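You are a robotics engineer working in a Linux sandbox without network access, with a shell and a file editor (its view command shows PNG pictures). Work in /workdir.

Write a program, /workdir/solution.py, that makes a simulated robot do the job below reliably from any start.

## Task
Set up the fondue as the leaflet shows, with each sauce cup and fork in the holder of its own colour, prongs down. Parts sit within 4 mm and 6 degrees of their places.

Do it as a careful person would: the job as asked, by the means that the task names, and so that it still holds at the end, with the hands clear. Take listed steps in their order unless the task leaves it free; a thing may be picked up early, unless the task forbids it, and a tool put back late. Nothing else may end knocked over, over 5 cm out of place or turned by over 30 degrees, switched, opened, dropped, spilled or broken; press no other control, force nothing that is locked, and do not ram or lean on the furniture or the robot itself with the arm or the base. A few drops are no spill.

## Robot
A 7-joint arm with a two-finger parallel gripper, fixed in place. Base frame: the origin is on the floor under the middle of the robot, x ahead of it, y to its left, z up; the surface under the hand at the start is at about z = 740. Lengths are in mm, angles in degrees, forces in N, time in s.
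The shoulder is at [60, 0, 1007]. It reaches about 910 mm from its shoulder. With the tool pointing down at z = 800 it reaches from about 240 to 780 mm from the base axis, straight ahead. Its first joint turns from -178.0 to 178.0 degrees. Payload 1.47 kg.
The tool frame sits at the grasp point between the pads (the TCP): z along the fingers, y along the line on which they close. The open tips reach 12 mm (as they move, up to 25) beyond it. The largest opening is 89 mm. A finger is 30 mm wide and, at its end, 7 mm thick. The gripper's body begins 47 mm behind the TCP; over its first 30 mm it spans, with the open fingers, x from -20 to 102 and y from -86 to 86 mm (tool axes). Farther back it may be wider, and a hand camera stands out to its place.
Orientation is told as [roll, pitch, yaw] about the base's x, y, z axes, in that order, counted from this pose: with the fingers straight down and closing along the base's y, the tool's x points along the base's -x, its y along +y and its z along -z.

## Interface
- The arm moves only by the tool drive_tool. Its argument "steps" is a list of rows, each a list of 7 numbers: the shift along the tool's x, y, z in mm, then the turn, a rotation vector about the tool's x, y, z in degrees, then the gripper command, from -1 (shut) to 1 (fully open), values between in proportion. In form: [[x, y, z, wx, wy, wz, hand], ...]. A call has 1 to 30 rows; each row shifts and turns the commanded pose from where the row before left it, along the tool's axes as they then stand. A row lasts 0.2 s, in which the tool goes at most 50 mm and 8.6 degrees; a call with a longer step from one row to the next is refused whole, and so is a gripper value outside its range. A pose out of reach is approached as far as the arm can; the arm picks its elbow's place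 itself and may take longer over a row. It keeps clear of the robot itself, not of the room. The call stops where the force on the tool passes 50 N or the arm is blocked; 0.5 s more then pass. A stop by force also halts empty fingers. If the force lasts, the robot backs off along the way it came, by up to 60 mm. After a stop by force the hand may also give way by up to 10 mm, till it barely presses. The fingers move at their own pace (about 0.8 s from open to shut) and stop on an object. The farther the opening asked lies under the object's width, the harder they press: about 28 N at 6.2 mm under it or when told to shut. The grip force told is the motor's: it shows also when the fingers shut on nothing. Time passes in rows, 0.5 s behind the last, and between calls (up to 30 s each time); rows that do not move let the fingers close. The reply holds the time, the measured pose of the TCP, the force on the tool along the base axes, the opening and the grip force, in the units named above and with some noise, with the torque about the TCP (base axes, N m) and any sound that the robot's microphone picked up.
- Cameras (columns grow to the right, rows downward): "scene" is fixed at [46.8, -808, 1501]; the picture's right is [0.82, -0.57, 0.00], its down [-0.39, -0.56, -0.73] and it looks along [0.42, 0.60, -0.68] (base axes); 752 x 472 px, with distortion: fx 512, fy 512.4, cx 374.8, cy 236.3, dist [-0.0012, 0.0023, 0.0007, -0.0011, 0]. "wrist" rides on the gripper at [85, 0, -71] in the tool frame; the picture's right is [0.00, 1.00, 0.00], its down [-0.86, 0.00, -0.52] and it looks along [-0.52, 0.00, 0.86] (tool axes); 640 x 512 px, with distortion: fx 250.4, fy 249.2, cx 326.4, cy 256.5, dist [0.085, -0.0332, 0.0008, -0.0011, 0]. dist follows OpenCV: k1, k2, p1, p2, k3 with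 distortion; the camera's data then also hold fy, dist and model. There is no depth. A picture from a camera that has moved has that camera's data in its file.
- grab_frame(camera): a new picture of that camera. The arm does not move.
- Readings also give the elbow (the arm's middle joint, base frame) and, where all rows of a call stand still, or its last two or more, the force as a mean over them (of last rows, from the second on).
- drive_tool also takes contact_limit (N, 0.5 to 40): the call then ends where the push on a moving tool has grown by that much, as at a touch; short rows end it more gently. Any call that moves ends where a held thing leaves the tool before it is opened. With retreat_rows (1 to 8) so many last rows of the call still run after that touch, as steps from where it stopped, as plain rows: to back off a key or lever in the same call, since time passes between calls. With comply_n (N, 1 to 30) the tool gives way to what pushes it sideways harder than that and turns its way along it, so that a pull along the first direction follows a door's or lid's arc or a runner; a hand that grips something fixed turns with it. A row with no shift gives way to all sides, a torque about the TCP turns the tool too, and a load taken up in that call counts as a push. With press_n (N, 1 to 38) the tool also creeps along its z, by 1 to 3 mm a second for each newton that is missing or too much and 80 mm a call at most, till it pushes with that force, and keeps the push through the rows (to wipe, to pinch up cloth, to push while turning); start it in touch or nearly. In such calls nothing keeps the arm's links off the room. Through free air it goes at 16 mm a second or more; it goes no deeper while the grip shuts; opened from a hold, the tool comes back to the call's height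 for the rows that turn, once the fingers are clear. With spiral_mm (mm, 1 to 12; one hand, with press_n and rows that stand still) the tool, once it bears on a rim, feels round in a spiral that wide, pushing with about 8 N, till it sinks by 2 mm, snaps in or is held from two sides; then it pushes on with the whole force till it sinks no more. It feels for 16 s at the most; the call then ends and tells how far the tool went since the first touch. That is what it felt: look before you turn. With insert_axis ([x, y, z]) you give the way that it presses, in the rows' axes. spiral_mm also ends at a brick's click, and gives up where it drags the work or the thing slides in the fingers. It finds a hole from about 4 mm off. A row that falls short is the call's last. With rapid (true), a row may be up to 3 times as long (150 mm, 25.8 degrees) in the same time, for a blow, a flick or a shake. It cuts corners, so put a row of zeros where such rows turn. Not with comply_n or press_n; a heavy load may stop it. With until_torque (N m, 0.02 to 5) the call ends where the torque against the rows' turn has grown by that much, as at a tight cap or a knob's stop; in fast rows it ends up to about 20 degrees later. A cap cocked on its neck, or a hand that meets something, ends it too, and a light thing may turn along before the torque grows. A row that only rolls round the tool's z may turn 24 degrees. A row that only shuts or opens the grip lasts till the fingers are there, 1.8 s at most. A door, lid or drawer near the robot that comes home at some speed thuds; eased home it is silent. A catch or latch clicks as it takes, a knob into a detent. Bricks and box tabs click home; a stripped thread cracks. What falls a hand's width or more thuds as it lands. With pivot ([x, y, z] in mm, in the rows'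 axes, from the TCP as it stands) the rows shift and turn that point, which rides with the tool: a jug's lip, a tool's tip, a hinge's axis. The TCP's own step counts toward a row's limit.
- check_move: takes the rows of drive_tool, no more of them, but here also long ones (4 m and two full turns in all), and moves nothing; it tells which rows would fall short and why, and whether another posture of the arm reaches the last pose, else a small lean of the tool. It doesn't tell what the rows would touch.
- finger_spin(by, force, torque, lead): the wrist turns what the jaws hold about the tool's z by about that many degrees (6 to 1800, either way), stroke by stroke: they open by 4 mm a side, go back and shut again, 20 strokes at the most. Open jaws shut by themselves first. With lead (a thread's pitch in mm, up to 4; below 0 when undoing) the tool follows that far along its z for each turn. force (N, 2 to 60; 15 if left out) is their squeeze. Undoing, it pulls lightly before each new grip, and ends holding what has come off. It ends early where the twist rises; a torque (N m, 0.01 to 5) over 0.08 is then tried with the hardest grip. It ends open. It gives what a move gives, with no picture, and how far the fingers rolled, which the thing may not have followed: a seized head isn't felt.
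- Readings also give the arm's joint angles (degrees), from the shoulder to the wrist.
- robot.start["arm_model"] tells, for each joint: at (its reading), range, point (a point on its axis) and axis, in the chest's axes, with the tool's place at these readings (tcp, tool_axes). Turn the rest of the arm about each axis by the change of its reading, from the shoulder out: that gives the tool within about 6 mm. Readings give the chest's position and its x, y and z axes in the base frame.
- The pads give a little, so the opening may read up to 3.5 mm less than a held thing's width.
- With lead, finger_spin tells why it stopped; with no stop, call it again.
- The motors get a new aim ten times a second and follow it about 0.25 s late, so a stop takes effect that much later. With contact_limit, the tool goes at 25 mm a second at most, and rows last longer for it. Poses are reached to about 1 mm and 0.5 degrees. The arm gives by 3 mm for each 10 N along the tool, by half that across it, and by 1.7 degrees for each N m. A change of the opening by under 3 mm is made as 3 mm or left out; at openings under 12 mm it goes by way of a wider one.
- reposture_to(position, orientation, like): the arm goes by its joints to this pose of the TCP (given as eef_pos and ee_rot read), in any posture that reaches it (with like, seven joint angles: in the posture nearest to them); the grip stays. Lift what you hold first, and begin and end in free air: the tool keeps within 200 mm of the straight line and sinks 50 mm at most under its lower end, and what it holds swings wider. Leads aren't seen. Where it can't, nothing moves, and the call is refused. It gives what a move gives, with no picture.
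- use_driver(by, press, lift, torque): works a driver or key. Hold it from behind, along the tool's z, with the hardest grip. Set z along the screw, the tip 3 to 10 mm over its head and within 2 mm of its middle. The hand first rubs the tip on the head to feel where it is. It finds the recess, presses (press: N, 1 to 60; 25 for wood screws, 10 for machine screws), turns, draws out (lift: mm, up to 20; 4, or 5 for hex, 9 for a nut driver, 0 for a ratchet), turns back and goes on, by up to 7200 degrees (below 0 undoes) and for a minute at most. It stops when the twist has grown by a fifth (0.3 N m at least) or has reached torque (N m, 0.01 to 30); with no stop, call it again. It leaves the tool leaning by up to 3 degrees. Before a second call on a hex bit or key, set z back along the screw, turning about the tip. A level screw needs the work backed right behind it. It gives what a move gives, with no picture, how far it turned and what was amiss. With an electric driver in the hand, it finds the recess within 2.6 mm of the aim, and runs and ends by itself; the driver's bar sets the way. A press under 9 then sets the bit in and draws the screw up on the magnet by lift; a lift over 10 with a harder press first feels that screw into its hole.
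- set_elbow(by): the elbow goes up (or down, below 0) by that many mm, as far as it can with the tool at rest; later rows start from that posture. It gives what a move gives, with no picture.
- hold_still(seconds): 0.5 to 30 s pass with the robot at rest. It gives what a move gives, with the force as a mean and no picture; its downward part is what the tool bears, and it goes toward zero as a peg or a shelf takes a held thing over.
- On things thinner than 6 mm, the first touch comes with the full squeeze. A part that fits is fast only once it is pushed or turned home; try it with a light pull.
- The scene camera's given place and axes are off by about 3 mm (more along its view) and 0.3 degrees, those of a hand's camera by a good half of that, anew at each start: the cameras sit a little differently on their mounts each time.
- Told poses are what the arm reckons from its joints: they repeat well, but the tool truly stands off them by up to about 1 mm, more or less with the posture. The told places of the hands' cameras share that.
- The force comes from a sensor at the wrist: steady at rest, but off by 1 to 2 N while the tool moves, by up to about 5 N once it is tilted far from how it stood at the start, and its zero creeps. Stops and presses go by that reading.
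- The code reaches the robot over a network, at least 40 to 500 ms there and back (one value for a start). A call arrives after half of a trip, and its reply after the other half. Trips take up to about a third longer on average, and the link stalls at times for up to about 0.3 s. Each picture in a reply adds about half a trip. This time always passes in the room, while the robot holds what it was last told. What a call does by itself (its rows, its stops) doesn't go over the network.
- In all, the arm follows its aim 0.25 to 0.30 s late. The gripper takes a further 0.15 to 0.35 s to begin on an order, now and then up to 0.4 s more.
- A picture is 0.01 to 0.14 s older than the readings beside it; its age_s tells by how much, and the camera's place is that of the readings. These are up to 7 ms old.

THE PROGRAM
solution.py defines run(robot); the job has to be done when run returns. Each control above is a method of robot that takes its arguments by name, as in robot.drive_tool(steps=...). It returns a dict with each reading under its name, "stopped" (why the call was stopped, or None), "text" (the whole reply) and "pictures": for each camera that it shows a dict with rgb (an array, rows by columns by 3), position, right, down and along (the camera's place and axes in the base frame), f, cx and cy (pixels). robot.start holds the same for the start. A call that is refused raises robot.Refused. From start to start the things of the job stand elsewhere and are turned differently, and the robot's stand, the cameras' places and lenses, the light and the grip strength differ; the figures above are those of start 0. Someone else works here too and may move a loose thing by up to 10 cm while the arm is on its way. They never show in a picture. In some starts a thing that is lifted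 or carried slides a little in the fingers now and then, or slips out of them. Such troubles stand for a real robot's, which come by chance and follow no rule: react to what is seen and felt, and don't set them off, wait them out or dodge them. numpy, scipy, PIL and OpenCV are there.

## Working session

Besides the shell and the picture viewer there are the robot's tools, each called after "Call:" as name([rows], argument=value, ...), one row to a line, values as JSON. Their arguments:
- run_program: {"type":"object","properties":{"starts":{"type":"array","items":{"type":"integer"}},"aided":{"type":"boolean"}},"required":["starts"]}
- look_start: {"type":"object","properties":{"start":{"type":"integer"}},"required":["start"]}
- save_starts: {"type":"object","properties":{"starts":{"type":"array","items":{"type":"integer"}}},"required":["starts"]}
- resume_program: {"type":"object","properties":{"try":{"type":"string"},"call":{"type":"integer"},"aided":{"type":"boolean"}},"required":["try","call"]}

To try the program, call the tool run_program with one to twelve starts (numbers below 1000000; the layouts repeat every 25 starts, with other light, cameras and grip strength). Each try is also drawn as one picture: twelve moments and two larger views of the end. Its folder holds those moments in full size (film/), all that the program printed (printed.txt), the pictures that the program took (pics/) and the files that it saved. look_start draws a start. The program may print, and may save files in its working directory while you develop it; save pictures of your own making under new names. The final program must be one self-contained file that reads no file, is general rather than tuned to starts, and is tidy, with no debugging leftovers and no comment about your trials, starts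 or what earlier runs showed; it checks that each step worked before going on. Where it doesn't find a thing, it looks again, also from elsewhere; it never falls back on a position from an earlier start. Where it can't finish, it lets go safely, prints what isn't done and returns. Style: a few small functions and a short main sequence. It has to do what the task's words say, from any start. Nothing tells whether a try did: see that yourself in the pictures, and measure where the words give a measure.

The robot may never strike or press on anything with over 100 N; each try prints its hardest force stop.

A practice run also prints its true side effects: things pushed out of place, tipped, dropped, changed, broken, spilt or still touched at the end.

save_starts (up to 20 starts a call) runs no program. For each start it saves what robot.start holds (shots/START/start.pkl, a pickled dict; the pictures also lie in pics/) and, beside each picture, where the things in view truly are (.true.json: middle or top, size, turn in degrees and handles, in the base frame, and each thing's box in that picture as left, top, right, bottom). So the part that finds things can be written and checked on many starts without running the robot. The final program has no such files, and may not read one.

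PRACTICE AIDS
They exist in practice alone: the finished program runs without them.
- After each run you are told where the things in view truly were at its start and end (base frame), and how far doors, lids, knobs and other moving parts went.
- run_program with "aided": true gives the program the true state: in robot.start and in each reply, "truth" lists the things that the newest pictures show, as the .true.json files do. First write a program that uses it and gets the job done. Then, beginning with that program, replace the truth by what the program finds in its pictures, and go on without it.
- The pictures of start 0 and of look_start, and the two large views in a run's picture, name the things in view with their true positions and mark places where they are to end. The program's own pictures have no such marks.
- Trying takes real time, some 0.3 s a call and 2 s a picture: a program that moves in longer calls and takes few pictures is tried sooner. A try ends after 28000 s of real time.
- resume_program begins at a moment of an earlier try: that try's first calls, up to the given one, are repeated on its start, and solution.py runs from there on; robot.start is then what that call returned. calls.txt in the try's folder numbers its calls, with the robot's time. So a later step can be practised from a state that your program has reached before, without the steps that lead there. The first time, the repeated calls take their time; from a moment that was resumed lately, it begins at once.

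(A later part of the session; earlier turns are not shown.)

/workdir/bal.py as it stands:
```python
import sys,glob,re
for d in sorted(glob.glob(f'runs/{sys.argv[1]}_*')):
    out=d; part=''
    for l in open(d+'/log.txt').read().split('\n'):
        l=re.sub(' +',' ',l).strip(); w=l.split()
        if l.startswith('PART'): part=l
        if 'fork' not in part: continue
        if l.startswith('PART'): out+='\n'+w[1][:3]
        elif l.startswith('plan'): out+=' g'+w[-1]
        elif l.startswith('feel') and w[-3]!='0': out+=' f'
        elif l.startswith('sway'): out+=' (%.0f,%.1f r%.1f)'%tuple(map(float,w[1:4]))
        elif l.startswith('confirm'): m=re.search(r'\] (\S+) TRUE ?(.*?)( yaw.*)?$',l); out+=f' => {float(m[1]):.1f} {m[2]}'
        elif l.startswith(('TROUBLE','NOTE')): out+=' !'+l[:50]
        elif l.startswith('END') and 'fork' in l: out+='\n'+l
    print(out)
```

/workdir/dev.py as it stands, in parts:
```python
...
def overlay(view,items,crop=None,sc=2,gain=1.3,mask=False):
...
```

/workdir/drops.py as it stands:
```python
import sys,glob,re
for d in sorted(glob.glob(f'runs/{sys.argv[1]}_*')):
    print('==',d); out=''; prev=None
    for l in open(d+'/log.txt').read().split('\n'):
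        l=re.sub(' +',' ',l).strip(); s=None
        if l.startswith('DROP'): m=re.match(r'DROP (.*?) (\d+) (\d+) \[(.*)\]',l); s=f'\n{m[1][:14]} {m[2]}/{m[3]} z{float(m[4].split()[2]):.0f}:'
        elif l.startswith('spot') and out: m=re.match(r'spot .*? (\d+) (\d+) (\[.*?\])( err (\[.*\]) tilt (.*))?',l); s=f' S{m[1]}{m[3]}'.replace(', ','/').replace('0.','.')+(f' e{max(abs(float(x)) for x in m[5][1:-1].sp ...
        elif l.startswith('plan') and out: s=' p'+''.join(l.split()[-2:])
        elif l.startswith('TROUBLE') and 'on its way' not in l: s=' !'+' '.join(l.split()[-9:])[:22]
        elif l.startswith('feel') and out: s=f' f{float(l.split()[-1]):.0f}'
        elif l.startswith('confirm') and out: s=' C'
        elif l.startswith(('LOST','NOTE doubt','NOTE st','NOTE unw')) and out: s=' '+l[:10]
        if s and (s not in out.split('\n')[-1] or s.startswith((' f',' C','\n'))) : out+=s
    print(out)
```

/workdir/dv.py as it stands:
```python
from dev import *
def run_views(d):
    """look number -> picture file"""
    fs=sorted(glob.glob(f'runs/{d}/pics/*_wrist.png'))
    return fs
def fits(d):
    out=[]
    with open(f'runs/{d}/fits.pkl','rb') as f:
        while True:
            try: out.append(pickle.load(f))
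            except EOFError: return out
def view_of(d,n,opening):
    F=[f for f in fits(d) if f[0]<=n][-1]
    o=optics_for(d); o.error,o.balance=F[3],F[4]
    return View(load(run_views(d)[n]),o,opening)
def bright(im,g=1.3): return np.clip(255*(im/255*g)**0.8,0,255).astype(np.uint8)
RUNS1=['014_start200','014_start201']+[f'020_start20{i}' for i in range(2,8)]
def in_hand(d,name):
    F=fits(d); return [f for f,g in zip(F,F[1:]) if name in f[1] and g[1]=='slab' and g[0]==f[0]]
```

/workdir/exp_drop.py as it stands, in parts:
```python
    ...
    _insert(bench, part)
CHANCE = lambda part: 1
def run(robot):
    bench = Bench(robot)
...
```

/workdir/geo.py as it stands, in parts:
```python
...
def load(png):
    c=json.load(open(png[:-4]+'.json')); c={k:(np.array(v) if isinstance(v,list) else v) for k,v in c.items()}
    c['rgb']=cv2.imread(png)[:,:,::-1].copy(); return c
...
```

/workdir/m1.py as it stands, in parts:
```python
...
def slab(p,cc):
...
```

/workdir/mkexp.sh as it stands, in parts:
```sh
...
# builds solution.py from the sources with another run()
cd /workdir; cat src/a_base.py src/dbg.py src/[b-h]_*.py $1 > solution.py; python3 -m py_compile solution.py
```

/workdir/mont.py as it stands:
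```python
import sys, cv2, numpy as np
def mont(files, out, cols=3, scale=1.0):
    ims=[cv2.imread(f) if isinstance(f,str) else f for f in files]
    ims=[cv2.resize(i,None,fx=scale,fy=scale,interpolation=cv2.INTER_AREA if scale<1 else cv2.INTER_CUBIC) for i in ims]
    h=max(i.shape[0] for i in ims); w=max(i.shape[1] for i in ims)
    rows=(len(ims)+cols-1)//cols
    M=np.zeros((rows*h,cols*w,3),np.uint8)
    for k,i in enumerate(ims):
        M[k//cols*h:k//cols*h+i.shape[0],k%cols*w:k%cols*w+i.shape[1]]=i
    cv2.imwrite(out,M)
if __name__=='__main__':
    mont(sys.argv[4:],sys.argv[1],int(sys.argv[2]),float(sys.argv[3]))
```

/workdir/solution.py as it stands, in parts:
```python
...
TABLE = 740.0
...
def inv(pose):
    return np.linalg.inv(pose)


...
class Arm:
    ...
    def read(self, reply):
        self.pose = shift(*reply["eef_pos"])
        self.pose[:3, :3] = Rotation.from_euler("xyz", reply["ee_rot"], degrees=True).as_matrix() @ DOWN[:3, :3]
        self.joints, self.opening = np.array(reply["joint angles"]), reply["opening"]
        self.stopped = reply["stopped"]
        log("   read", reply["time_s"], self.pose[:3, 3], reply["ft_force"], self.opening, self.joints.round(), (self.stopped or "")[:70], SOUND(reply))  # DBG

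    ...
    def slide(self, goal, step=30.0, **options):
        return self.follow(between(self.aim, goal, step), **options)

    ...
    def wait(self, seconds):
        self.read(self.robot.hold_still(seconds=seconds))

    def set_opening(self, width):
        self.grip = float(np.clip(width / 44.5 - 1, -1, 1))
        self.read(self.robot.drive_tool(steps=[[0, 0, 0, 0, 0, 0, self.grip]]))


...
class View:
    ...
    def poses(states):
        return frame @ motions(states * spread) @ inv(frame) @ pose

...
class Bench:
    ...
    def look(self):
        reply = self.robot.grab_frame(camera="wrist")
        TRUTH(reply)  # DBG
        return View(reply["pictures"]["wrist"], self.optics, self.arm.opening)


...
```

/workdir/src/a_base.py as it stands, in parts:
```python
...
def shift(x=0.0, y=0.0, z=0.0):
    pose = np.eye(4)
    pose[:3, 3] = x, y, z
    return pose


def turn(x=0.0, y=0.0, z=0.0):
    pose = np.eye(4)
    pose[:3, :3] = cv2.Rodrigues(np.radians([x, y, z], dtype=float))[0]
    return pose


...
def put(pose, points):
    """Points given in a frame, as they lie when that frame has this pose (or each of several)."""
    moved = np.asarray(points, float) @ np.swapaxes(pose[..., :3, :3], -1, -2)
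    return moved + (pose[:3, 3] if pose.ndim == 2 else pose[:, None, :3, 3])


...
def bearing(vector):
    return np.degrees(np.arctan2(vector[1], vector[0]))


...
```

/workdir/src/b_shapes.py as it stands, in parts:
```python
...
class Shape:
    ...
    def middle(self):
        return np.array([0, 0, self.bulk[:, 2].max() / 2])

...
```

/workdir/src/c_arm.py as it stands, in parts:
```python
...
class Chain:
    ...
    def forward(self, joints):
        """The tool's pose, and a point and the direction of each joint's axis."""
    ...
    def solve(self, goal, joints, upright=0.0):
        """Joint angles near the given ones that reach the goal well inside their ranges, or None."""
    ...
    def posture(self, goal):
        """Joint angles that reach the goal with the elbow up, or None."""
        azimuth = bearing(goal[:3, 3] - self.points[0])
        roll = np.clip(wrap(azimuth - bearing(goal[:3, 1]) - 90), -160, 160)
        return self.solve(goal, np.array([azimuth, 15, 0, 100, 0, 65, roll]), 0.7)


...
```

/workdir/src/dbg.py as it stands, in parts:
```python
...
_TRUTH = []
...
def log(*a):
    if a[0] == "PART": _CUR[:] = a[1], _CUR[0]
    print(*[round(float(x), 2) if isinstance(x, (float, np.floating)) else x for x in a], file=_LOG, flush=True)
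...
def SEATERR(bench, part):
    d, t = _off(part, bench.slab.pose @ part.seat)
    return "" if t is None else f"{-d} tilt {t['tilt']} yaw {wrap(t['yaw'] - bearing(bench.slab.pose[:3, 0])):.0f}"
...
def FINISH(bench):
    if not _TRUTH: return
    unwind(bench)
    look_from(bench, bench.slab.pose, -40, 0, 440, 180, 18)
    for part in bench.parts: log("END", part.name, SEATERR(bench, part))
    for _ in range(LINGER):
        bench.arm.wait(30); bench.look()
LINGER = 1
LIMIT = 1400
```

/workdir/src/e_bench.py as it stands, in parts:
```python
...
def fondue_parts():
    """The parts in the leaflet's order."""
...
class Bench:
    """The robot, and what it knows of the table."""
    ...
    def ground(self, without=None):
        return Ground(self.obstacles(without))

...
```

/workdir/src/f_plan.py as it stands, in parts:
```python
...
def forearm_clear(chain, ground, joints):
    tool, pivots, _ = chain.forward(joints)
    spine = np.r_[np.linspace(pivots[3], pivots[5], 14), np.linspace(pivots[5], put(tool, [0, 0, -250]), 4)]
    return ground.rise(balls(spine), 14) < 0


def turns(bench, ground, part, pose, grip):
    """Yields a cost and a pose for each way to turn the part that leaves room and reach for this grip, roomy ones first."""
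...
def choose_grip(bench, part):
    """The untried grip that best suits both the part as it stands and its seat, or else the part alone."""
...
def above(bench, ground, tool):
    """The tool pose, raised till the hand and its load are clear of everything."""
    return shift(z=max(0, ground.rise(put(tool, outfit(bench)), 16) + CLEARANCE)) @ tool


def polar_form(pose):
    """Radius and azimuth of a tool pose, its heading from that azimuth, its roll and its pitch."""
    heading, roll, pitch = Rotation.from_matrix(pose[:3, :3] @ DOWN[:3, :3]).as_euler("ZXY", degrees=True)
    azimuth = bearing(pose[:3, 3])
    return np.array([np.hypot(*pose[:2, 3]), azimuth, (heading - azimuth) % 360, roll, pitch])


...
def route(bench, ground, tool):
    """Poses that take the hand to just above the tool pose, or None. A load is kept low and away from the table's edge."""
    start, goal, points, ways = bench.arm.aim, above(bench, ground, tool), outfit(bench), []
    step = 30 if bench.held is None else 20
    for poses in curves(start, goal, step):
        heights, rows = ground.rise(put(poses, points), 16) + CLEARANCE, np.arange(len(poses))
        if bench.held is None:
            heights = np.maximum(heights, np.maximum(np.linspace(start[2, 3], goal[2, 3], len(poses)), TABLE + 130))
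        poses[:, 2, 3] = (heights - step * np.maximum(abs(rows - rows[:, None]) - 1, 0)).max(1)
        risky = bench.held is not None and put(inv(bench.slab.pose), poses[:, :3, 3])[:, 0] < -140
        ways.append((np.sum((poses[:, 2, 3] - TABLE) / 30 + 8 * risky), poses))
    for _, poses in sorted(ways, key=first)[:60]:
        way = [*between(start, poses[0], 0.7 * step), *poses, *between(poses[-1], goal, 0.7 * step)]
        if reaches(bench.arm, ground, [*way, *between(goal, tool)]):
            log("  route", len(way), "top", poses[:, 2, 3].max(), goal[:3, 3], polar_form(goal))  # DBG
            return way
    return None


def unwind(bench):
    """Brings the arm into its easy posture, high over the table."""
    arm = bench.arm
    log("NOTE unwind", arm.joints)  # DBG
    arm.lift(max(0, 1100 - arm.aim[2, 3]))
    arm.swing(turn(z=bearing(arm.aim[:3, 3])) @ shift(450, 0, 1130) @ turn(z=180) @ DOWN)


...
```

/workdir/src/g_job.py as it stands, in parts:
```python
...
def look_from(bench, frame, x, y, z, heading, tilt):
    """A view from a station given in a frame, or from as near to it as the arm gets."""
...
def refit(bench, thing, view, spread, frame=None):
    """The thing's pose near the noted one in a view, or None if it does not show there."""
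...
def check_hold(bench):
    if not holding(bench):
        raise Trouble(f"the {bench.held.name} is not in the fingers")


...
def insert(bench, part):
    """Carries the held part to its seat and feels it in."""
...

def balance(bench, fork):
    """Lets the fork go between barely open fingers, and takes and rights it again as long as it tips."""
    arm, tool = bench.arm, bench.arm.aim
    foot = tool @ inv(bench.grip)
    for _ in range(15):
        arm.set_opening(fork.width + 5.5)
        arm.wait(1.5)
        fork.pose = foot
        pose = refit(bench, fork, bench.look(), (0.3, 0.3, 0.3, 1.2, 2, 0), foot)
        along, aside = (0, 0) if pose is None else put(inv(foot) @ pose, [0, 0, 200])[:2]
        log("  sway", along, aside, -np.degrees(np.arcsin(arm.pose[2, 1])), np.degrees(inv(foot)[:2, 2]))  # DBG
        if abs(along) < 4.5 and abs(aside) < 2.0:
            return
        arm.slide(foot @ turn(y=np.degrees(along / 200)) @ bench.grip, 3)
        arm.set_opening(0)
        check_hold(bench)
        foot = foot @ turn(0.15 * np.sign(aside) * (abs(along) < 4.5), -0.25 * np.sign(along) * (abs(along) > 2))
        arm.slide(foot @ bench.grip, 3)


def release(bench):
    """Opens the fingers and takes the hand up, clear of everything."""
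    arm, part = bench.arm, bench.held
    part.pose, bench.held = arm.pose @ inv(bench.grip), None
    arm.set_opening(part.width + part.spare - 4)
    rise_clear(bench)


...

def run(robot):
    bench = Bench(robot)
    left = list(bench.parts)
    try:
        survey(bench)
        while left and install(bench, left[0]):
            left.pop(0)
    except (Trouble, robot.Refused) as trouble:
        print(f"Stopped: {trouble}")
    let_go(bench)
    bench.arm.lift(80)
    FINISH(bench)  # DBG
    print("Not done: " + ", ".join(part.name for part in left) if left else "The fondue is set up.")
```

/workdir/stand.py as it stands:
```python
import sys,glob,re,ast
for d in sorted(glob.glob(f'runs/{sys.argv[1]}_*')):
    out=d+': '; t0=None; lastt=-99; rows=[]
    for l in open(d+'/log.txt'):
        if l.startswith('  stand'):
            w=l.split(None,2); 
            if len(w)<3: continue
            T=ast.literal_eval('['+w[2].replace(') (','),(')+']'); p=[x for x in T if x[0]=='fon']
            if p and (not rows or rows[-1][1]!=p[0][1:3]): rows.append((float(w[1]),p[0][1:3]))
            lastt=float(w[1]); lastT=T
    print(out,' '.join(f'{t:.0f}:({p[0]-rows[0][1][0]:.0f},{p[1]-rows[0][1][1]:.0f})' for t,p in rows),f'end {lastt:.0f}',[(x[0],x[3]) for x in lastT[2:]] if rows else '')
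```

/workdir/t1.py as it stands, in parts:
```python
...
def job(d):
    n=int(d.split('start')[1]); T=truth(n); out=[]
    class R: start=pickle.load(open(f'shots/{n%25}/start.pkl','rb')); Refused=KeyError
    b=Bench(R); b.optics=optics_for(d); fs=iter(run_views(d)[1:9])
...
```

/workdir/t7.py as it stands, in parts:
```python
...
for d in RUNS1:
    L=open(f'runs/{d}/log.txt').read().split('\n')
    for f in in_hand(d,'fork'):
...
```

```bash
cd /workdir && export OMP_NUM_THREADS=1 && cat > off.py <<'E'
# an offline Bench as it stood in a run
from dv import *
import dev
def bench_at(d,seated,joints):
    n=int(d.split('start')[1])
    class R: start=pickle.load(open(f'shots/{n%25}/start.pkl','rb'))
    b=Bench(R); F=fits(d); f0={}
    for f in F: f0.setdefault(f[1],[]).append(f[2])
    s=np.median(f0['slab'][1:],0); b.slab.pose=shift(*s[:2,3],740)@turn(z=bearing(s[:3,0]))
    for t in b.others: t.pose=f0[t.name][0]
    for i,p in enumerate(b.parts):
        p.pose=f0[p.name].pop(0)
        if p.mount is not None: p.berth=put(p.pose,p.mount)
        if i<seated: p.pose=b.slab.pose@p.seat
    b.arm.joints=np.array(joints,float); b.arm.aim=b.arm.pose=b.arm.chain.forward(b.arm.joints)[0]; b.arm.opening=33
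    return b
E
cat > /tmp/p5.py <<'E'
import sys; sys.path.insert(0,'/workdir')
from off import *
for d in ('040_start232','040_start246'):
    b=bench_at(d,16,[0,-16,0,106,0,89,0]); p=b.parts[16]
    dev.log=print
    g=choose_grip(b,p); tool=p.pose@g; print(tool, polar_form(tool)); G=b.ground()
    print('posture',b.arm.chain.posture(tool), above(b,G,tool)[:3,3])
    def reaches2(arm,ground,poses):
        joints=arm.joints
        for k,pose in enumerate(poses):
            before,joints=joints,arm.chain.solve(pose,joints)
            why='none' if joints is None else 'jump' if abs(joints-before).max()>25 else 'arm' if not forearm_clear(arm.chain,ground,joints) else ''
            if why: W.append((why,k,len(poses),before.round().tolist(),pose[:3,3].round().tolist())); return False
        return True
    W=[]; dev.reaches=reaches2
    print(route(b,G,tool) is None); [print(w) for w in W[:4]]
    G2=b.ground(without=p)
    for i,g in enumerate(p.grips): print(i,[round(c,1) for c,_ in turns(b,G2,p,p.pose,g)],[round(c,1) for c,_ in turns(b,G2,p,b.slab.pose@p.seat,g)])
E
python3 /tmp/p5.py
```

```text
  plan green fondue fork 5.772683043133574 [1]
[[   0.     -1.     -0.    562.26]
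 [  -1.     -0.      0.   -512.16]
 [  -0.      0.     -1.    775.92]
 [   0.      0.      0.      1.  ]] [760.56 -42.33 132.45   0.    -0.  ]
posture [-45.56  68.88  -0.    40.58   0.01  70.54  44.32] [ 562.26 -512.16  812.16]
True
('none', 25, 30, [-37.0, 60.0, -18.0, 43.0, 16.0, 79.0, 37.0], [562.0, -512.0, 870.0])
('none', 25, 30, [-36.0, 58.0, -19.0, 46.0, 16.0, 78.0, 36.0], [562.0, -512.0, 870.0])
('none', 26, 31, [-36.0, 59.0, -19.0, 45.0, 17.0, 78.0, 39.0], [562.0, -512.0, 870.0])
('none', 26, 31, [-37.0, 63.0, -22.0, 39.0, 20.0, 81.0, 35.0], [562.0, -512.0, 870.0])
0 [] [np.float64(2.9), np.float64(2.9)]
1 [np.float64(1.9)] [np.float64(3.5), np.float64(3.6)]
   read 0.0 [ 391.1   12.3 1111.7] [0.0, 0.0, 0.0] 88.8 [  84.  -55.  -45.  116.  -37.  106. -137.]  None
  plan green fondue fork 5.989515218063729 [1]
[[  -0.02   -1.      0.    552.68]
 [  -1.      0.02    0.   -518.62]
 [  -0.      0.     -1.    775.92]
 [   0.      0.      0.      1.  ]] [757.9  -43.18 132.3    0.    -0.  ]
posture [-46.47  67.55   0.01  42.96  -0.01  69.48  44.4 ] [ 552.68 -518.62  812.16]
True
('none', 25, 30, [-37.0, 59.0, -19.0, 46.0, 16.0, 78.0, 37.0], [553.0, -519.0, 870.0])
('none', 25, 30, [-37.0, 57.0, -19.0, 48.0, 17.0, 77.0, 36.0], [553.0, -519.0, 870.0])
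('none', 26, 31, [-36.0, 58.0, -19.0, 47.0, 17.0, 77.0, 38.0], [553.0, -519.0, 870.0])
('none', 26, 31, [-37.0, 61.0, -23.0, 41.0, 20.0, 80.0, 35.0], [553.0, -519.0, 870.0])
0 [] [np.float64(4.2), np.float64(2.9)]
1 [np.float64(1.9)] [np.float64(3.7)]
```

```bash
cd /workdir && python3 - <<'E'
p='src/f_plan.py'; s=open(p).read()
s=s.replace('''            heights = np.maximum(heights, np.maximum(np.linspace(start[2, 3], goal[2, 3], len(poses)), TABLE + 130))
''','''            ramps = [end[2, 3] + np.linalg.norm(poses[:, :2, 3] - end[:2, 3], axis=1) for end in (start, goal)]
            heights = np.max([heights, np.linspace(start[2, 3], goal[2, 3], len(poses)), np.min(ramps, 0).clip(0, TABLE + 130)], 0)
''')
open(p,'w').write(s)
p='src/g_job.py'; s=open(p).read()
a=s.index('def balance('); b=s.index('def release(')
s=s[:a]+'''def sway(bench, fork, foot, room):
    """Opens the fingers by the room; gives how far the fork's top then tips along them and towards one of them."""
    bench.arm.set_opening(fork.width + room)
    bench.arm.wait(1.5)
    fork.pose = foot
    pose = refit(bench, fork, bench.look(), (0.3, 0.3, 0.3, 1.2, 2, 0), foot)
    log("  sway", *((0, 0) if pose is None else put(inv(foot) @ pose, [0, 0, 200])[:2]), room)  # DBG
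    return (0, 0) if pose is None else put(inv(foot) @ pose, [0, 0, 200])[:2]


def balance(bench, fork):
    """Lets the fork go between barely open fingers, and takes and rights it again as long as it tips."""
    arm = bench.arm
    foot = arm.aim @ inv(bench.grip)
    for _ in range(15):
        along, aside = sway(bench, fork, foot, 5.5)
        if abs(along) < 4.5 and abs(aside) < 2.4:
            along, aside = sway(bench, fork, foot, 18)
            if np.hypot(along, aside) < 5:
                return
        arm.slide(foot @ turn(y=np.degrees(along / 200)) @ bench.grip, 3)
        arm.set_opening(0)
        check_hold(bench)
        foot = foot @ turn(0.15 * np.sign(aside) * (abs(along) < 4.5), -0.25 * np.sign(along) * (abs(along) > 2))
        arm.slide(foot @ bench.grip, 3)


'''+s[b:]
open(p,'w').write(s)
p='src/dbg.py'; s=open(p).read()
s=s.replace('''    if not _TRUTH: return
    unwind(bench)
    look_from(bench, bench.slab.pose, -40, 0, 440, 180, 18)
    for part in bench.parts: log("END", part.name, SEATERR(bench, part))
    for _ in range(LINGER):
        bench.arm.wait(30); bench.look()
''','''    if not _TRUTH: return
    bench.arm.wait(20); seen = []
    for station in ((10, 200, 370, 270, 80), (-40, 0, 440, 180, 18)):
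        look_from(bench, bench.slab.pose, *station); seen += _TRUTH
    _TRUTH[:] = seen
    for part in bench.parts: log("END", part.name, SEATERR(bench, part))
''').replace("LINGER = 1\n","")
open(p,'w').write(s)
s=open('bal.py').read()
s=s.replace("out+=' (%.0f,%.1f r%.1f)'%tuple(map(float,w[1:4]))","out+=(' (%.0f,%.1f)' if float(w[3])<10 else '[%.0f,%.1f]')%tuple(map(float,w[1:3]))")
s=s.replace("out+='\\n'+l","out+=('\\n' if 'blue' in l else ' ')+' '.join(w[4:-2])")
open('bal.py','w').write(s)
s=open('exp_drop.py').read()
s=s[:s.index('def run(')]
open('exp_drop.py','w').write(s.replace("CHANCE = lambda part: 1\n","CHANCE = lambda part: 0.4\nLIMIT = 2200\n"))
E
./mkexp.sh exp_drop.py; tail -5 solution.py
```

```text
    if not hasattr(part, "dropped") and _RNG.random() < CHANCE(part): _ARMED.append(part)
    part.dropped = True
    _insert(bench, part)
CHANCE = lambda part: 0.4
LIMIT = 2200
```

Call:
run_program(starts=[232,248,226,242], aided=true)

```text
start 232: the program ran to its end; ended at 410 s after 170 calls; force stops 0; side effects: none; picture: runs/041_start232/film.png
truly, at the start (base frame, mm): soapstone fondue slab middle [484.0, -137.0, 784.0], turned -95.0 degrees; burner cup middle [569.0, 196.0, 749.0], turned 97.0 degrees; fuel tin middle [561.0, 68.0, 756.0], turned -24.0 degrees; burner crown middle [677.0, 231.0, 748.0], turned 75.0 degrees; iron leg middle [677.0, -350.0, 798.0], turned -99.0 degrees; iron leg middle [669.0, -399.0, 798.0], turned -99.0 degrees; iron leg middle [661.0, -449.0, 798.0], turned -99.0 degrees; pot ring middle [380.0, 348.0, 748.0], turned 127.0 degrees; fondue pot middle [395.0, 119.0, 777.0], turned -9.0 degrees; splash guard middle [682.0, 364.0, 756.0], turned -103.0 degrees; green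 sauce cup middle [366.0, -345.0, 758.0], turned -74.0 degrees; red sauce cup middle [356.0, -425.0, 758.0], turned -92.0 degrees; blue sauce cup middle [351.0, -514.0, 758.0], turned -179.0 degrees; yellow sauce cup middle [374.0, -655.0, 758.0], turned 88.0 degrees; blue fondue fork middle [434.0, -465.0, 762.0], turned 0.0 degrees; yellow fondue fork middle [476.0, -465.0, 762.0], turned 0.0 degrees
truly, at the end (base frame, mm): soapstone fondue slab middle [484.0, -137.0, 784.0], turned -95.0 degrees; burner cup middle [484.0, -136.0, 767.0], turned 73.0 degrees; fuel tin middle [485.0, -136.0, 778.0], turned -50.0 degrees; burner crown middle [486.0, -138.0, 802.0], turned 5.0 degrees; iron leg middle [677.0, -350.0, 798.0], turned -99.0 degrees; iron leg middle [669.0, -399.0, 798.0], turned -99.0 degrees; iron leg middle [661.0, -449.0, 798.0], turned -99.0 degrees; pot ring middle [380.0, 348.0, 748.0], turned 127.0 degrees; fondue pot middle [395.0, 119.0, 777.0], turned -9.0 degrees; splash guard middle [682.0, 364.0, 756.0], turned -103.0 degrees; green sauce cup middle [366.0, -345.0, 758.0], turned -74.0 degrees; red sauce cup middle [356.0, -425.0, 758.0], turned -92.0 degrees; blue sauce cup middle [350.0, -515.0, 758.0], turned -179.0 degrees; yellow sauce cup middle [393.0, -645.0, 758.0], turned -71.0 degrees; blue fondue fork middle [434.0, -465.0, 762.0], turned 0.0 degrees; yellow fondue fork middle [476.0, -465.0, 762.0], turned 0.0 degrees
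yellow sauce cup: there is no room to grip the yellow sauce cup
yellow sauce cup: there is no room to grip the yellow sauce cup
yellow sauce cup: there is no room to grip the yellow sauce cup
yellow sauce cup: there is no room to grip the yellow sauce cup
yellow sauce cup: there is no room to grip the yellow sauce cup
yellow sauce cup: there is no room to grip the yellow sauce cup
yellow sauce cup: there is no room to grip the yellow sauce cup
yellow sauce cup: there is no room to grip the yellow sauce cup
yellow sauce cup: there is no room to grip the yellow sauce cup
Not done: yellow sauce cup, blue sauce cup, red sauce cup, green sauce cup, iron leg, iron leg, iron leg, pot ring, fondue pot, splash guard, blue fondue fork, yellow fondue fork, red fondue fork, green fondue fork

start 248: the program ran to its end; ended at 855 s after 425 calls; force stops 0; side effects: none; picture: runs/041_start248/film.png
truly, at the start (base frame, mm): soapstone fondue slab middle [439.0, -84.0, 784.0], turned -89.0 degrees; burner cup middle [715.0, 191.0, 749.0], turned 87.0 degrees; fuel tin middle [614.0, 149.0, 756.0], turned -26.0 degrees; burner crown middle [647.0, 46.0, 748.0], turned -121.0 degrees; iron leg middle [642.0, -293.0, 798.0], turned -82.0 degrees; iron leg middle [649.0, -343.0, 798.0], turned -82.0 degrees; iron leg middle [656.0, -392.0, 798.0], turned -82.0 degrees; pot ring middle [406.0, 411.0, 748.0], turned -85.0 degrees; fondue pot middle [415.0, 182.0, 777.0], turned 88.0 degrees; splash guard middle [700.0, 331.0, 756.0], turned -43.0 degrees; green sauce cup middle [386.0, -282.0, 758.0], turned -84.0 degrees; red sauce cup middle [386.0, -461.0, 758.0], turned 92.0 degrees; blue sauce cup middle [308.0, -458.0, 758.0], turned 102.0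 degrees; yellow sauce cup middle [574.0, -609.0, 758.0], turned -4.0 degrees; blue fondue fork middle [457.0, -375.0, 762.0], turned 0.0 degrees; yellow fondue fork middle [499.0, -375.0, 762.0], turned 0.0 degrees
truly, at the end (base frame, mm): soapstone fondue slab middle [439.0, -84.0, 784.0], turned -89.0 degrees; burner cup middle [439.0, -84.0, 767.0], turned 67.0 degrees; fuel tin middle [438.0, -83.0, 778.0], turned -52.0 degrees; burner crown middle [439.0, -84.0, 789.0], turned -140.0 degrees; iron leg middle [408.0, -141.0, 810.0], turned -67.0 degrees; iron leg middle [405.0, -29.0, 810.0], turned -10.0 degrees; pot ring middle [449.0, -84.0, 857.0], turned -89.0 degrees; fondue pot middle [440.0, -84.0, 896.0], turned -89.0 degrees; splash guard middle [440.0, -84.0, 944.0], turned -78.0 degrees; green sauce cup middle [519.0, -161.0, 776.0], turned -6.0 degrees; red sauce cup middle [359.0, -8.0, 776.0], turned 115.0 degrees; blue sauce cup middle [516.0, -3.0, 776.0], turned 109.0 degrees; yellow sauce cup middle [362.0, -164.0, 776.0], turned -16.0 degrees; blue fondue fork middle [561.0, -51.0, 868.0], turned -75.0 degrees; yellow fondue fork middle [426.0, -206.0, 868.0], turned 116.0 degrees; red fondue fork middle [415.0, 41.0, 868.0], turned -29.0 degrees
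yellow fondue fork: the yellow fondue fork is not in the fingers
The fondue is set up.

start 226: the program ran to its end; ended at 650 s after 279 calls; force stops 0; side effects: none; picture: runs/041_start226/film.png
truly, at the start (base frame, mm): soapstone fondue slab middle [480.0, 0.0, 784.0], turned -90.0 degrees; burner cup middle [614.0, 195.0, 749.0], turned -97.0 degrees; fuel tin middle [560.0, 380.0, 756.0], turned -1.0 degrees; burner crown middle [623.0, 304.0, 748.0], turned -51.0 degrees; iron leg middle [631.0, -225.0, 798.0], turned -70.0 degrees; iron leg middle [647.0, -272.0, 798.0], turned -70.0 degrees; iron leg middle [664.0, -319.0, 798.0], turned -70.0 degrees; pot ring middle [403.0, 506.0, 748.0], turned 32.0 degrees; fondue pot middle [409.0, 272.0, 777.0], turned -31.0 degrees; splash guard middle [695.0, 471.0, 756.0], turned 136.0 degrees; green sauce cup middle [358.0, -225.0, 758.0], turned -63.0 degrees; red sauce cup middle [644.0, -499.0, 758.0], turned 179.0 degrees; blue sauce cup middle [345.0, -318.0, 758.0], turned -76.0 degrees; yellow sauce cup middle [423.0, -493.0, 758.0], turned -82.0 degrees; blue fondue fork middle [439.0, -314.0, 762.0], turned 3.0 degrees; yellow fondue fork middle [481.0, -312.0, 762.0], turned 3.0 degrees
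truly, at the end (base frame, mm): soapstone fondue slab middle [480.0, 0.0, 784.0], turned -90.0 degrees; burner cup middle [480.0, 1.0, 767.0], turned -112.0 degrees; fuel tin middle [480.0, 1.0, 778.0], turned -30.0 degrees; burner crown middle [480.0, 1.0, 789.0], turned -135.0 degrees; iron leg middle [630.0, -225.0, 798.0], turned -70.0 degrees; iron leg middle [545.0, 1.0, 810.0], turned -15.0 degrees; iron leg middle [763.0, -221.0, 746.0], turned -167.0 degrees; pot ring middle [403.0, 506.0, 748.0], turned 32.0 degrees; fondue pot middle [409.0, 272.0, 777.0], turned -31.0 degrees; splash guard middle [695.0, 471.0, 756.0], turned 136.0 degrees; green sauce cup middle [558.0, -78.0, 776.0], turned -15.0 degrees; red sauce cup middle [402.0, 79.0, 776.0], turned -122.0 degrees; blue sauce cup middle [558.0, 79.0, 776.0], turned -30.0 degrees; yellow sauce cup middle [401.0, -77.0, 776.0], turned -54.0 degrees; blue fondue fork middle [439.0, -314.0, 762.0], turned 3.0 degrees; yellow fondue fork middle [481.0, -312.0, 762.0], turned 3.0 degrees
iron leg: there is no room to grip the iron leg
iron leg: there is no room to grip the iron leg
iron leg: there is no room to grip the iron leg
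iron leg: there is no room to grip the iron leg
iron leg: there is no room to grip the iron leg
iron leg: there is no room to grip the iron leg
iron leg: there is no room to grip the iron leg
iron leg: there is no room to grip the iron leg
iron leg: there is no room to grip the iron leg
Not done: iron leg, iron leg, pot ring, fondue pot, splash guard, blue fondue fork, yellow fondue fork, red fondue fork, green fondue fork

start 242: the program ran to its end; ended at 339 s after 133 calls; force stops 0; side effects: none; picture: runs/041_start242/film.png
truly, at the start (base frame, mm): soapstone fondue slab middle [350.0, 363.0, 784.0], turned -42.0 degrees; burner cup middle [249.0, 577.0, 749.0], turned 149.0 degrees; fuel tin middle [342.0, 664.0, 756.0], turned 20.0 degrees; burner crown middle [307.0, 777.0, 748.0], turned -91.0 degrees; iron leg middle [644.0, 327.0, 798.0], turned -23.0 degrees; iron leg middle [690.0, 307.0, 798.0], turned -23.0 degrees; iron leg middle [737.0, 288.0, 798.0], turned -23.0 degrees; pot ring middle [-19.0, 623.0, 748.0], turned -50.0 degrees; fondue pot middle [120.0, 511.0, 777.0], turned 43.0 degrees; splash guard middle [127.0, 772.0, 756.0], turned -136.0 degrees; green sauce cup middle [430.0, 132.0, 758.0], turned -21.0 degrees; red sauce cup middle [749.0, 66.0, 758.0], turned 163.0 degrees; blue sauce cup middle [515.0, 28.0, 758.0], turned -58.0 degrees; yellow sauce cup middle [668.0, 5.0, 758.0], turned -47.0 degrees; blue fondue fork middle [542.0, 127.0, 762.0], turned 48.0 degrees; yellow fondue fork middle [570.0, 158.0, 762.0], turned 48.0 degrees
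truly, at the end (base frame, mm): soapstone fondue slab middle [350.0, 363.0, 784.0], turned -42.0 degrees; burner cup middle [349.0, 364.0, 767.0], turned 125.0 degrees; fuel tin middle [360.0, 425.0, 780.0], turned -8.0 degrees; burner crown middle [307.0, 777.0, 748.0], turned -91.0 degrees; iron leg middle [644.0, 327.0, 798.0], turned -23.0 degrees; iron leg middle [690.0, 307.0, 798.0], turned -23.0 degrees; iron leg middle [737.0, 288.0, 798.0], turned -23.0 degrees; pot ring middle [-19.0, 623.0, 748.0], turned -50.0 degrees; fondue pot middle [120.0, 511.0, 777.0], turned 43.0 degrees; splash guard middle [127.0, 772.0, 756.0], turned -136.0 degrees; green sauce cup middle [430.0, 132.0, 758.0], turned -21.0 degrees; red sauce cup middle [749.0, 66.0, 758.0], turned 163.0 degrees; blue sauce cup middle [515.0, 28.0, 758.0], turned -58.0 degrees; yellow sauce cup middle [668.0, 5.0, 758.0], turned -47.0 degrees; blue fondue fork middle [542.0, 127.0, 762.0], turned 48.0 degrees; yellow fondue fork middle [570.0, 158.0, 762.0], turned 48.0 degrees
fuel tin: there is no room to grip the fuel tin
fuel tin: there is no room to grip the fuel tin
fuel tin: there is no room to grip the fuel tin
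fuel tin: there is no room to grip the fuel tin
fuel tin: there is no room to grip the fuel tin
fuel tin: there is no room to grip the fuel tin
fuel tin: there is no room to grip the fuel tin
fuel tin: there is no room to grip the fuel tin
fuel tin: the fuel tin is not in the fingers
Not done: fuel tin, burner crown, yellow sauce cup, blue sauce cup, red sauce cup, green sauce cup, iron leg, iron leg, iron leg, pot ring, fondue pot, splash guard, blue fondue fork, yellow fondue fork, red fondue fork, green fondue fork
```

```bash
cd /workdir; python3 drops.py 041 | cut -c1-400; python3 bal.py 041 | cut -c1-250; python3 stand.py 041
```

```text
== runs/041_start226

fuel tin 11/25 z819: S3[.72/.64/-.01] e1 t0.0/0 p0.0[0] f1 C p0.3[0]
burner crown 13/22 z837: S3[.36/.61/.0] e1 t33.1/33 p1.09[1] f0 C p0.0[0] f1 C p0.04[0] f-1 C p0.96[1]
red sauce cup 6/41 z832: S3[.57/.51/-.05] e0 t0.0/0 p0.61[0] f2 C p0.02[0] f1 C p0.25[0] f-1 C p0.6[0]
iron leg 5/28 z884: S3[.1/.59/.04] e3 t89.8/90 !there is no room to gr S3[.23/.63/.73] e2 t88.8/90 S3[.25/.64/.73] e2 t88.9/90 S3[.26/.63/.72] e1 t89.5/90 S3[.25/.64/.74] e1 t89.3/90 S3[.25/.63/.74] e1 t89.4/90 S3[.24/.63/.73] e1 t89.4/90 S3[.25/.63/.73] e1 t89.1/90 S3[.26/.64/.73] e1 t89.5/90 NOTE unwin
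== runs/041_start232

burner crown 24/27 z842: S3[.49/.57/-.02] e11 t24.0/169 p[2,10] f6 f2 C p0.77[1]
yellow sauce c 9/28 z839: S3[.34/.4/-.0] e4 t171.5/180 !is no room to grip the S3[.3/.4/.47] e2 t175.0/180 S3[.28/.38/.44] e2 t176.6/180 S3[.28/.42/.45] e2 t176.0/180 S3[.27/.41/.45] e2 t177.6/180 S3[.26/.41/.44] e2 t178.1/180 S3[.3/.41/.45] e2 t177.6/180 S3[.29/.39/.43] e2 t177.8/180 S3[.28/.41/.46] e2 t177.6/180 NOTE unwin
== runs/041_start242

fuel tin 17/20 z841: S3[.34/.36/-.01] e15 t174.7/90 !there is no room to gr S3[.32/.37/.35] e5 t167.1/90 S3[.31/.32/.34] e5 t167.8/90 S3[.33/.36/.39] e6 t167.3/90 S3[.33/.36/.38] e6 t167.7/90 S3[.32/.37/.34] e15 t168.7/90 S3[.32/.37/.35] e7 t168.2/90 S3[.33/.37/.35] e8 t168.6/90 S3[.31/.35/.35] e6 t8.8/90 p0.04[0] !TROUBLE the fuel tin i
== runs/041_start248

fuel tin 7/20 z822: S3[.73/.62/-.01] e0 t0.0/0 p0.0[0] f0 C p0.3[0]
burner crown 5/19 z808: S3[.61/.53/-.01] e0 t0.0/0 p0.3[0] f1 C p2.27[1]
yellow sauce c 16/30 z837: S3[.65/.56/-.02] e1 t0.0/0 p4.25[1] f1 C p0.06[0] f0 C p0.04[0] f0 C p0.38[0] f0 C p0.3[0] f-1 C p0.84[1] f-1 C p0.6[0]
iron leg 17/22 z890: S3[.34/.13/.05] e12 t0.0/0 p0.05[0] f19 f19 f-3 C p0.1[0] f-1 C p0.46[0] f-1 C p0.76[1] f1 C p4.05[0] f1 C p3.98[0]
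yellow fondue  11/39 z817: S3[.3/.5/.06] e1 t88.3/90 p9.22[32] f2 !the yellow fondue fork S3[.13/.14/.31] e0 t5.1/5 S3[.14/.34/.3] e0 t5.1/5 p4.06[0] f1 C p4.51[1] f0 C
runs/041_start226
runs/041_start232
runs/041_start242
runs/041_start248
blu g[0] (-2,0.8)[-2,0.9] => 1.6 [ 1.1 -2.1 -0. ] tilt 1
yel g[0] !TROUBLE the arm was stopped on its way
yel g[32] (-6,2.9) !TROUBLE the yellow fondue fork is not in the finge
yel
red g[0] (-4,2.3)[-3,9.6] (2,-0.6)[2,-0.6] => 0.1 
gre g[1] (-1,-0.9)[0,-1.0] => 0.3 
[ 1.1 -2.1 -0. ] tilt 1 [ 6.2 2.8 -0. ] tilt 5  
runs/041_start226:   end -99 
runs/041_start232:   end -99 
runs/041_start242:   end -99 
runs/041_start248:  556:(0,0) 574:(-1,0) 610:(0,0) end 855 [('blu', 1), ('yel', 5)]
```

```bash
cd /workdir && for d in runs/01[4-9]* runs/02[0-3]* runs/037* runs/039* runs/040*; do [ -f $d/log.txt ] && grep -H -A45 "held thing left" $d/log.txt | grep -E "held thing left|spot" | head -2 | tr -s ' ' | sed -E 's/runs\///; s/\/log.txt//; s/\[[-0-9. ,]*\] [0-9.]+ \[[-0-9. ]*\] stopped//' | cut -c1-130; done; python3 - <<'E'
import sys; sys.path.insert(0,'/workdir')
from dv import *
ims=[]
for d,name,k in (('041_start232','burner crown',1),('041_start232','yellow sauce cup',1),('041_start242','fuel tin',1),('041_start226','iron leg',-1)):
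    L=open(f'runs/{d}/log.txt').read().split('\n'); i=max(j for j,l in enumerate(L) if l.startswith('DROP '+name))
    looks=[int(l.split()[1]) for l in L[i:] if l.startswith('  look')][:3]
    F=[f for f in fits(d) if f[0]==looks[2] and f[1]==name][0]
    shape=[p for p in fondue_parts() if p.name==name][0].shape
    for n in looks:
        v=view_of(d,n,89); ims.append(overlay(v,[],crop=(put(F[2],shape.middle()),60 if 'leg' not in name else 90),sc=3 if 'leg' not in name else 2))
mont(ims,'v/a.png',6,0.7)
E
```

```text
014_start201: read 81.5 [564.2 127.4 857.6] [3.1, -5.3, 0.6] 23.5 [ 15. 16. -0. 115. 0. 48. 2.] the held thing left the tool; the 
014_start201- spot fuel tin 1 160 0.45 err [-0.3 0.4 0.2] tilt 0.0/0
020_start202: read 123.3 [ 328.3 -476.9 802.5]  in row 2: the held thing left the tool; the commanded pose is 
020_start202- spot yellow sauce cup 1 160 0.56 err [-0.2 -2.1 -0. ] tilt 0.0/0
022_start211: read 224.9 [538.1 62.4 834.6]  in row 8: the held thing left the tool; the commanded pose is 
022_start211- spot red sauce cup 3 170 [0.69, 0.63, 0.0] err [-0.9 0.1 0. ] tilt 0.0/0
037_start220: read 279.5 [ 412.6 -180.2 826.2]  in row 8: the held thing left the tool; the commanded pose is 
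037_start220- spot green sauce cup 3 170 [0.57, 0.49, 0.0] err [-0.2 -0.1 0. ] tilt 0.0/0
037_start221: read 454.9 [377.3 -10.6 915.1]  in row 9: the held thing left the tool; the commanded pose is 
037_start221- spot fondue pot 3 170 [0.54, 0.62, 0.0] err [-0. 1.4 -0.9] tilt 5.2/6
039_start224: read 95.1 [594.9 65.8 811.2]  in row 8: the held thing left the tool; the commanded pose is 
039_start224- spot burner cup 3 170 [0.6, 0.54, -0.03] err [-0.6 0.9 -0.2] tilt 0.0/0
039_start248: read 98.8 [439.6 -82.8 808.9]  in row 25: the held thing left the tool; the commanded pose is 
039_start248- spot burner cup 3 170 [0.19, 0.38, -0.07] err [ 0.3 -0.7 0.4] tilt 5.5/6
```

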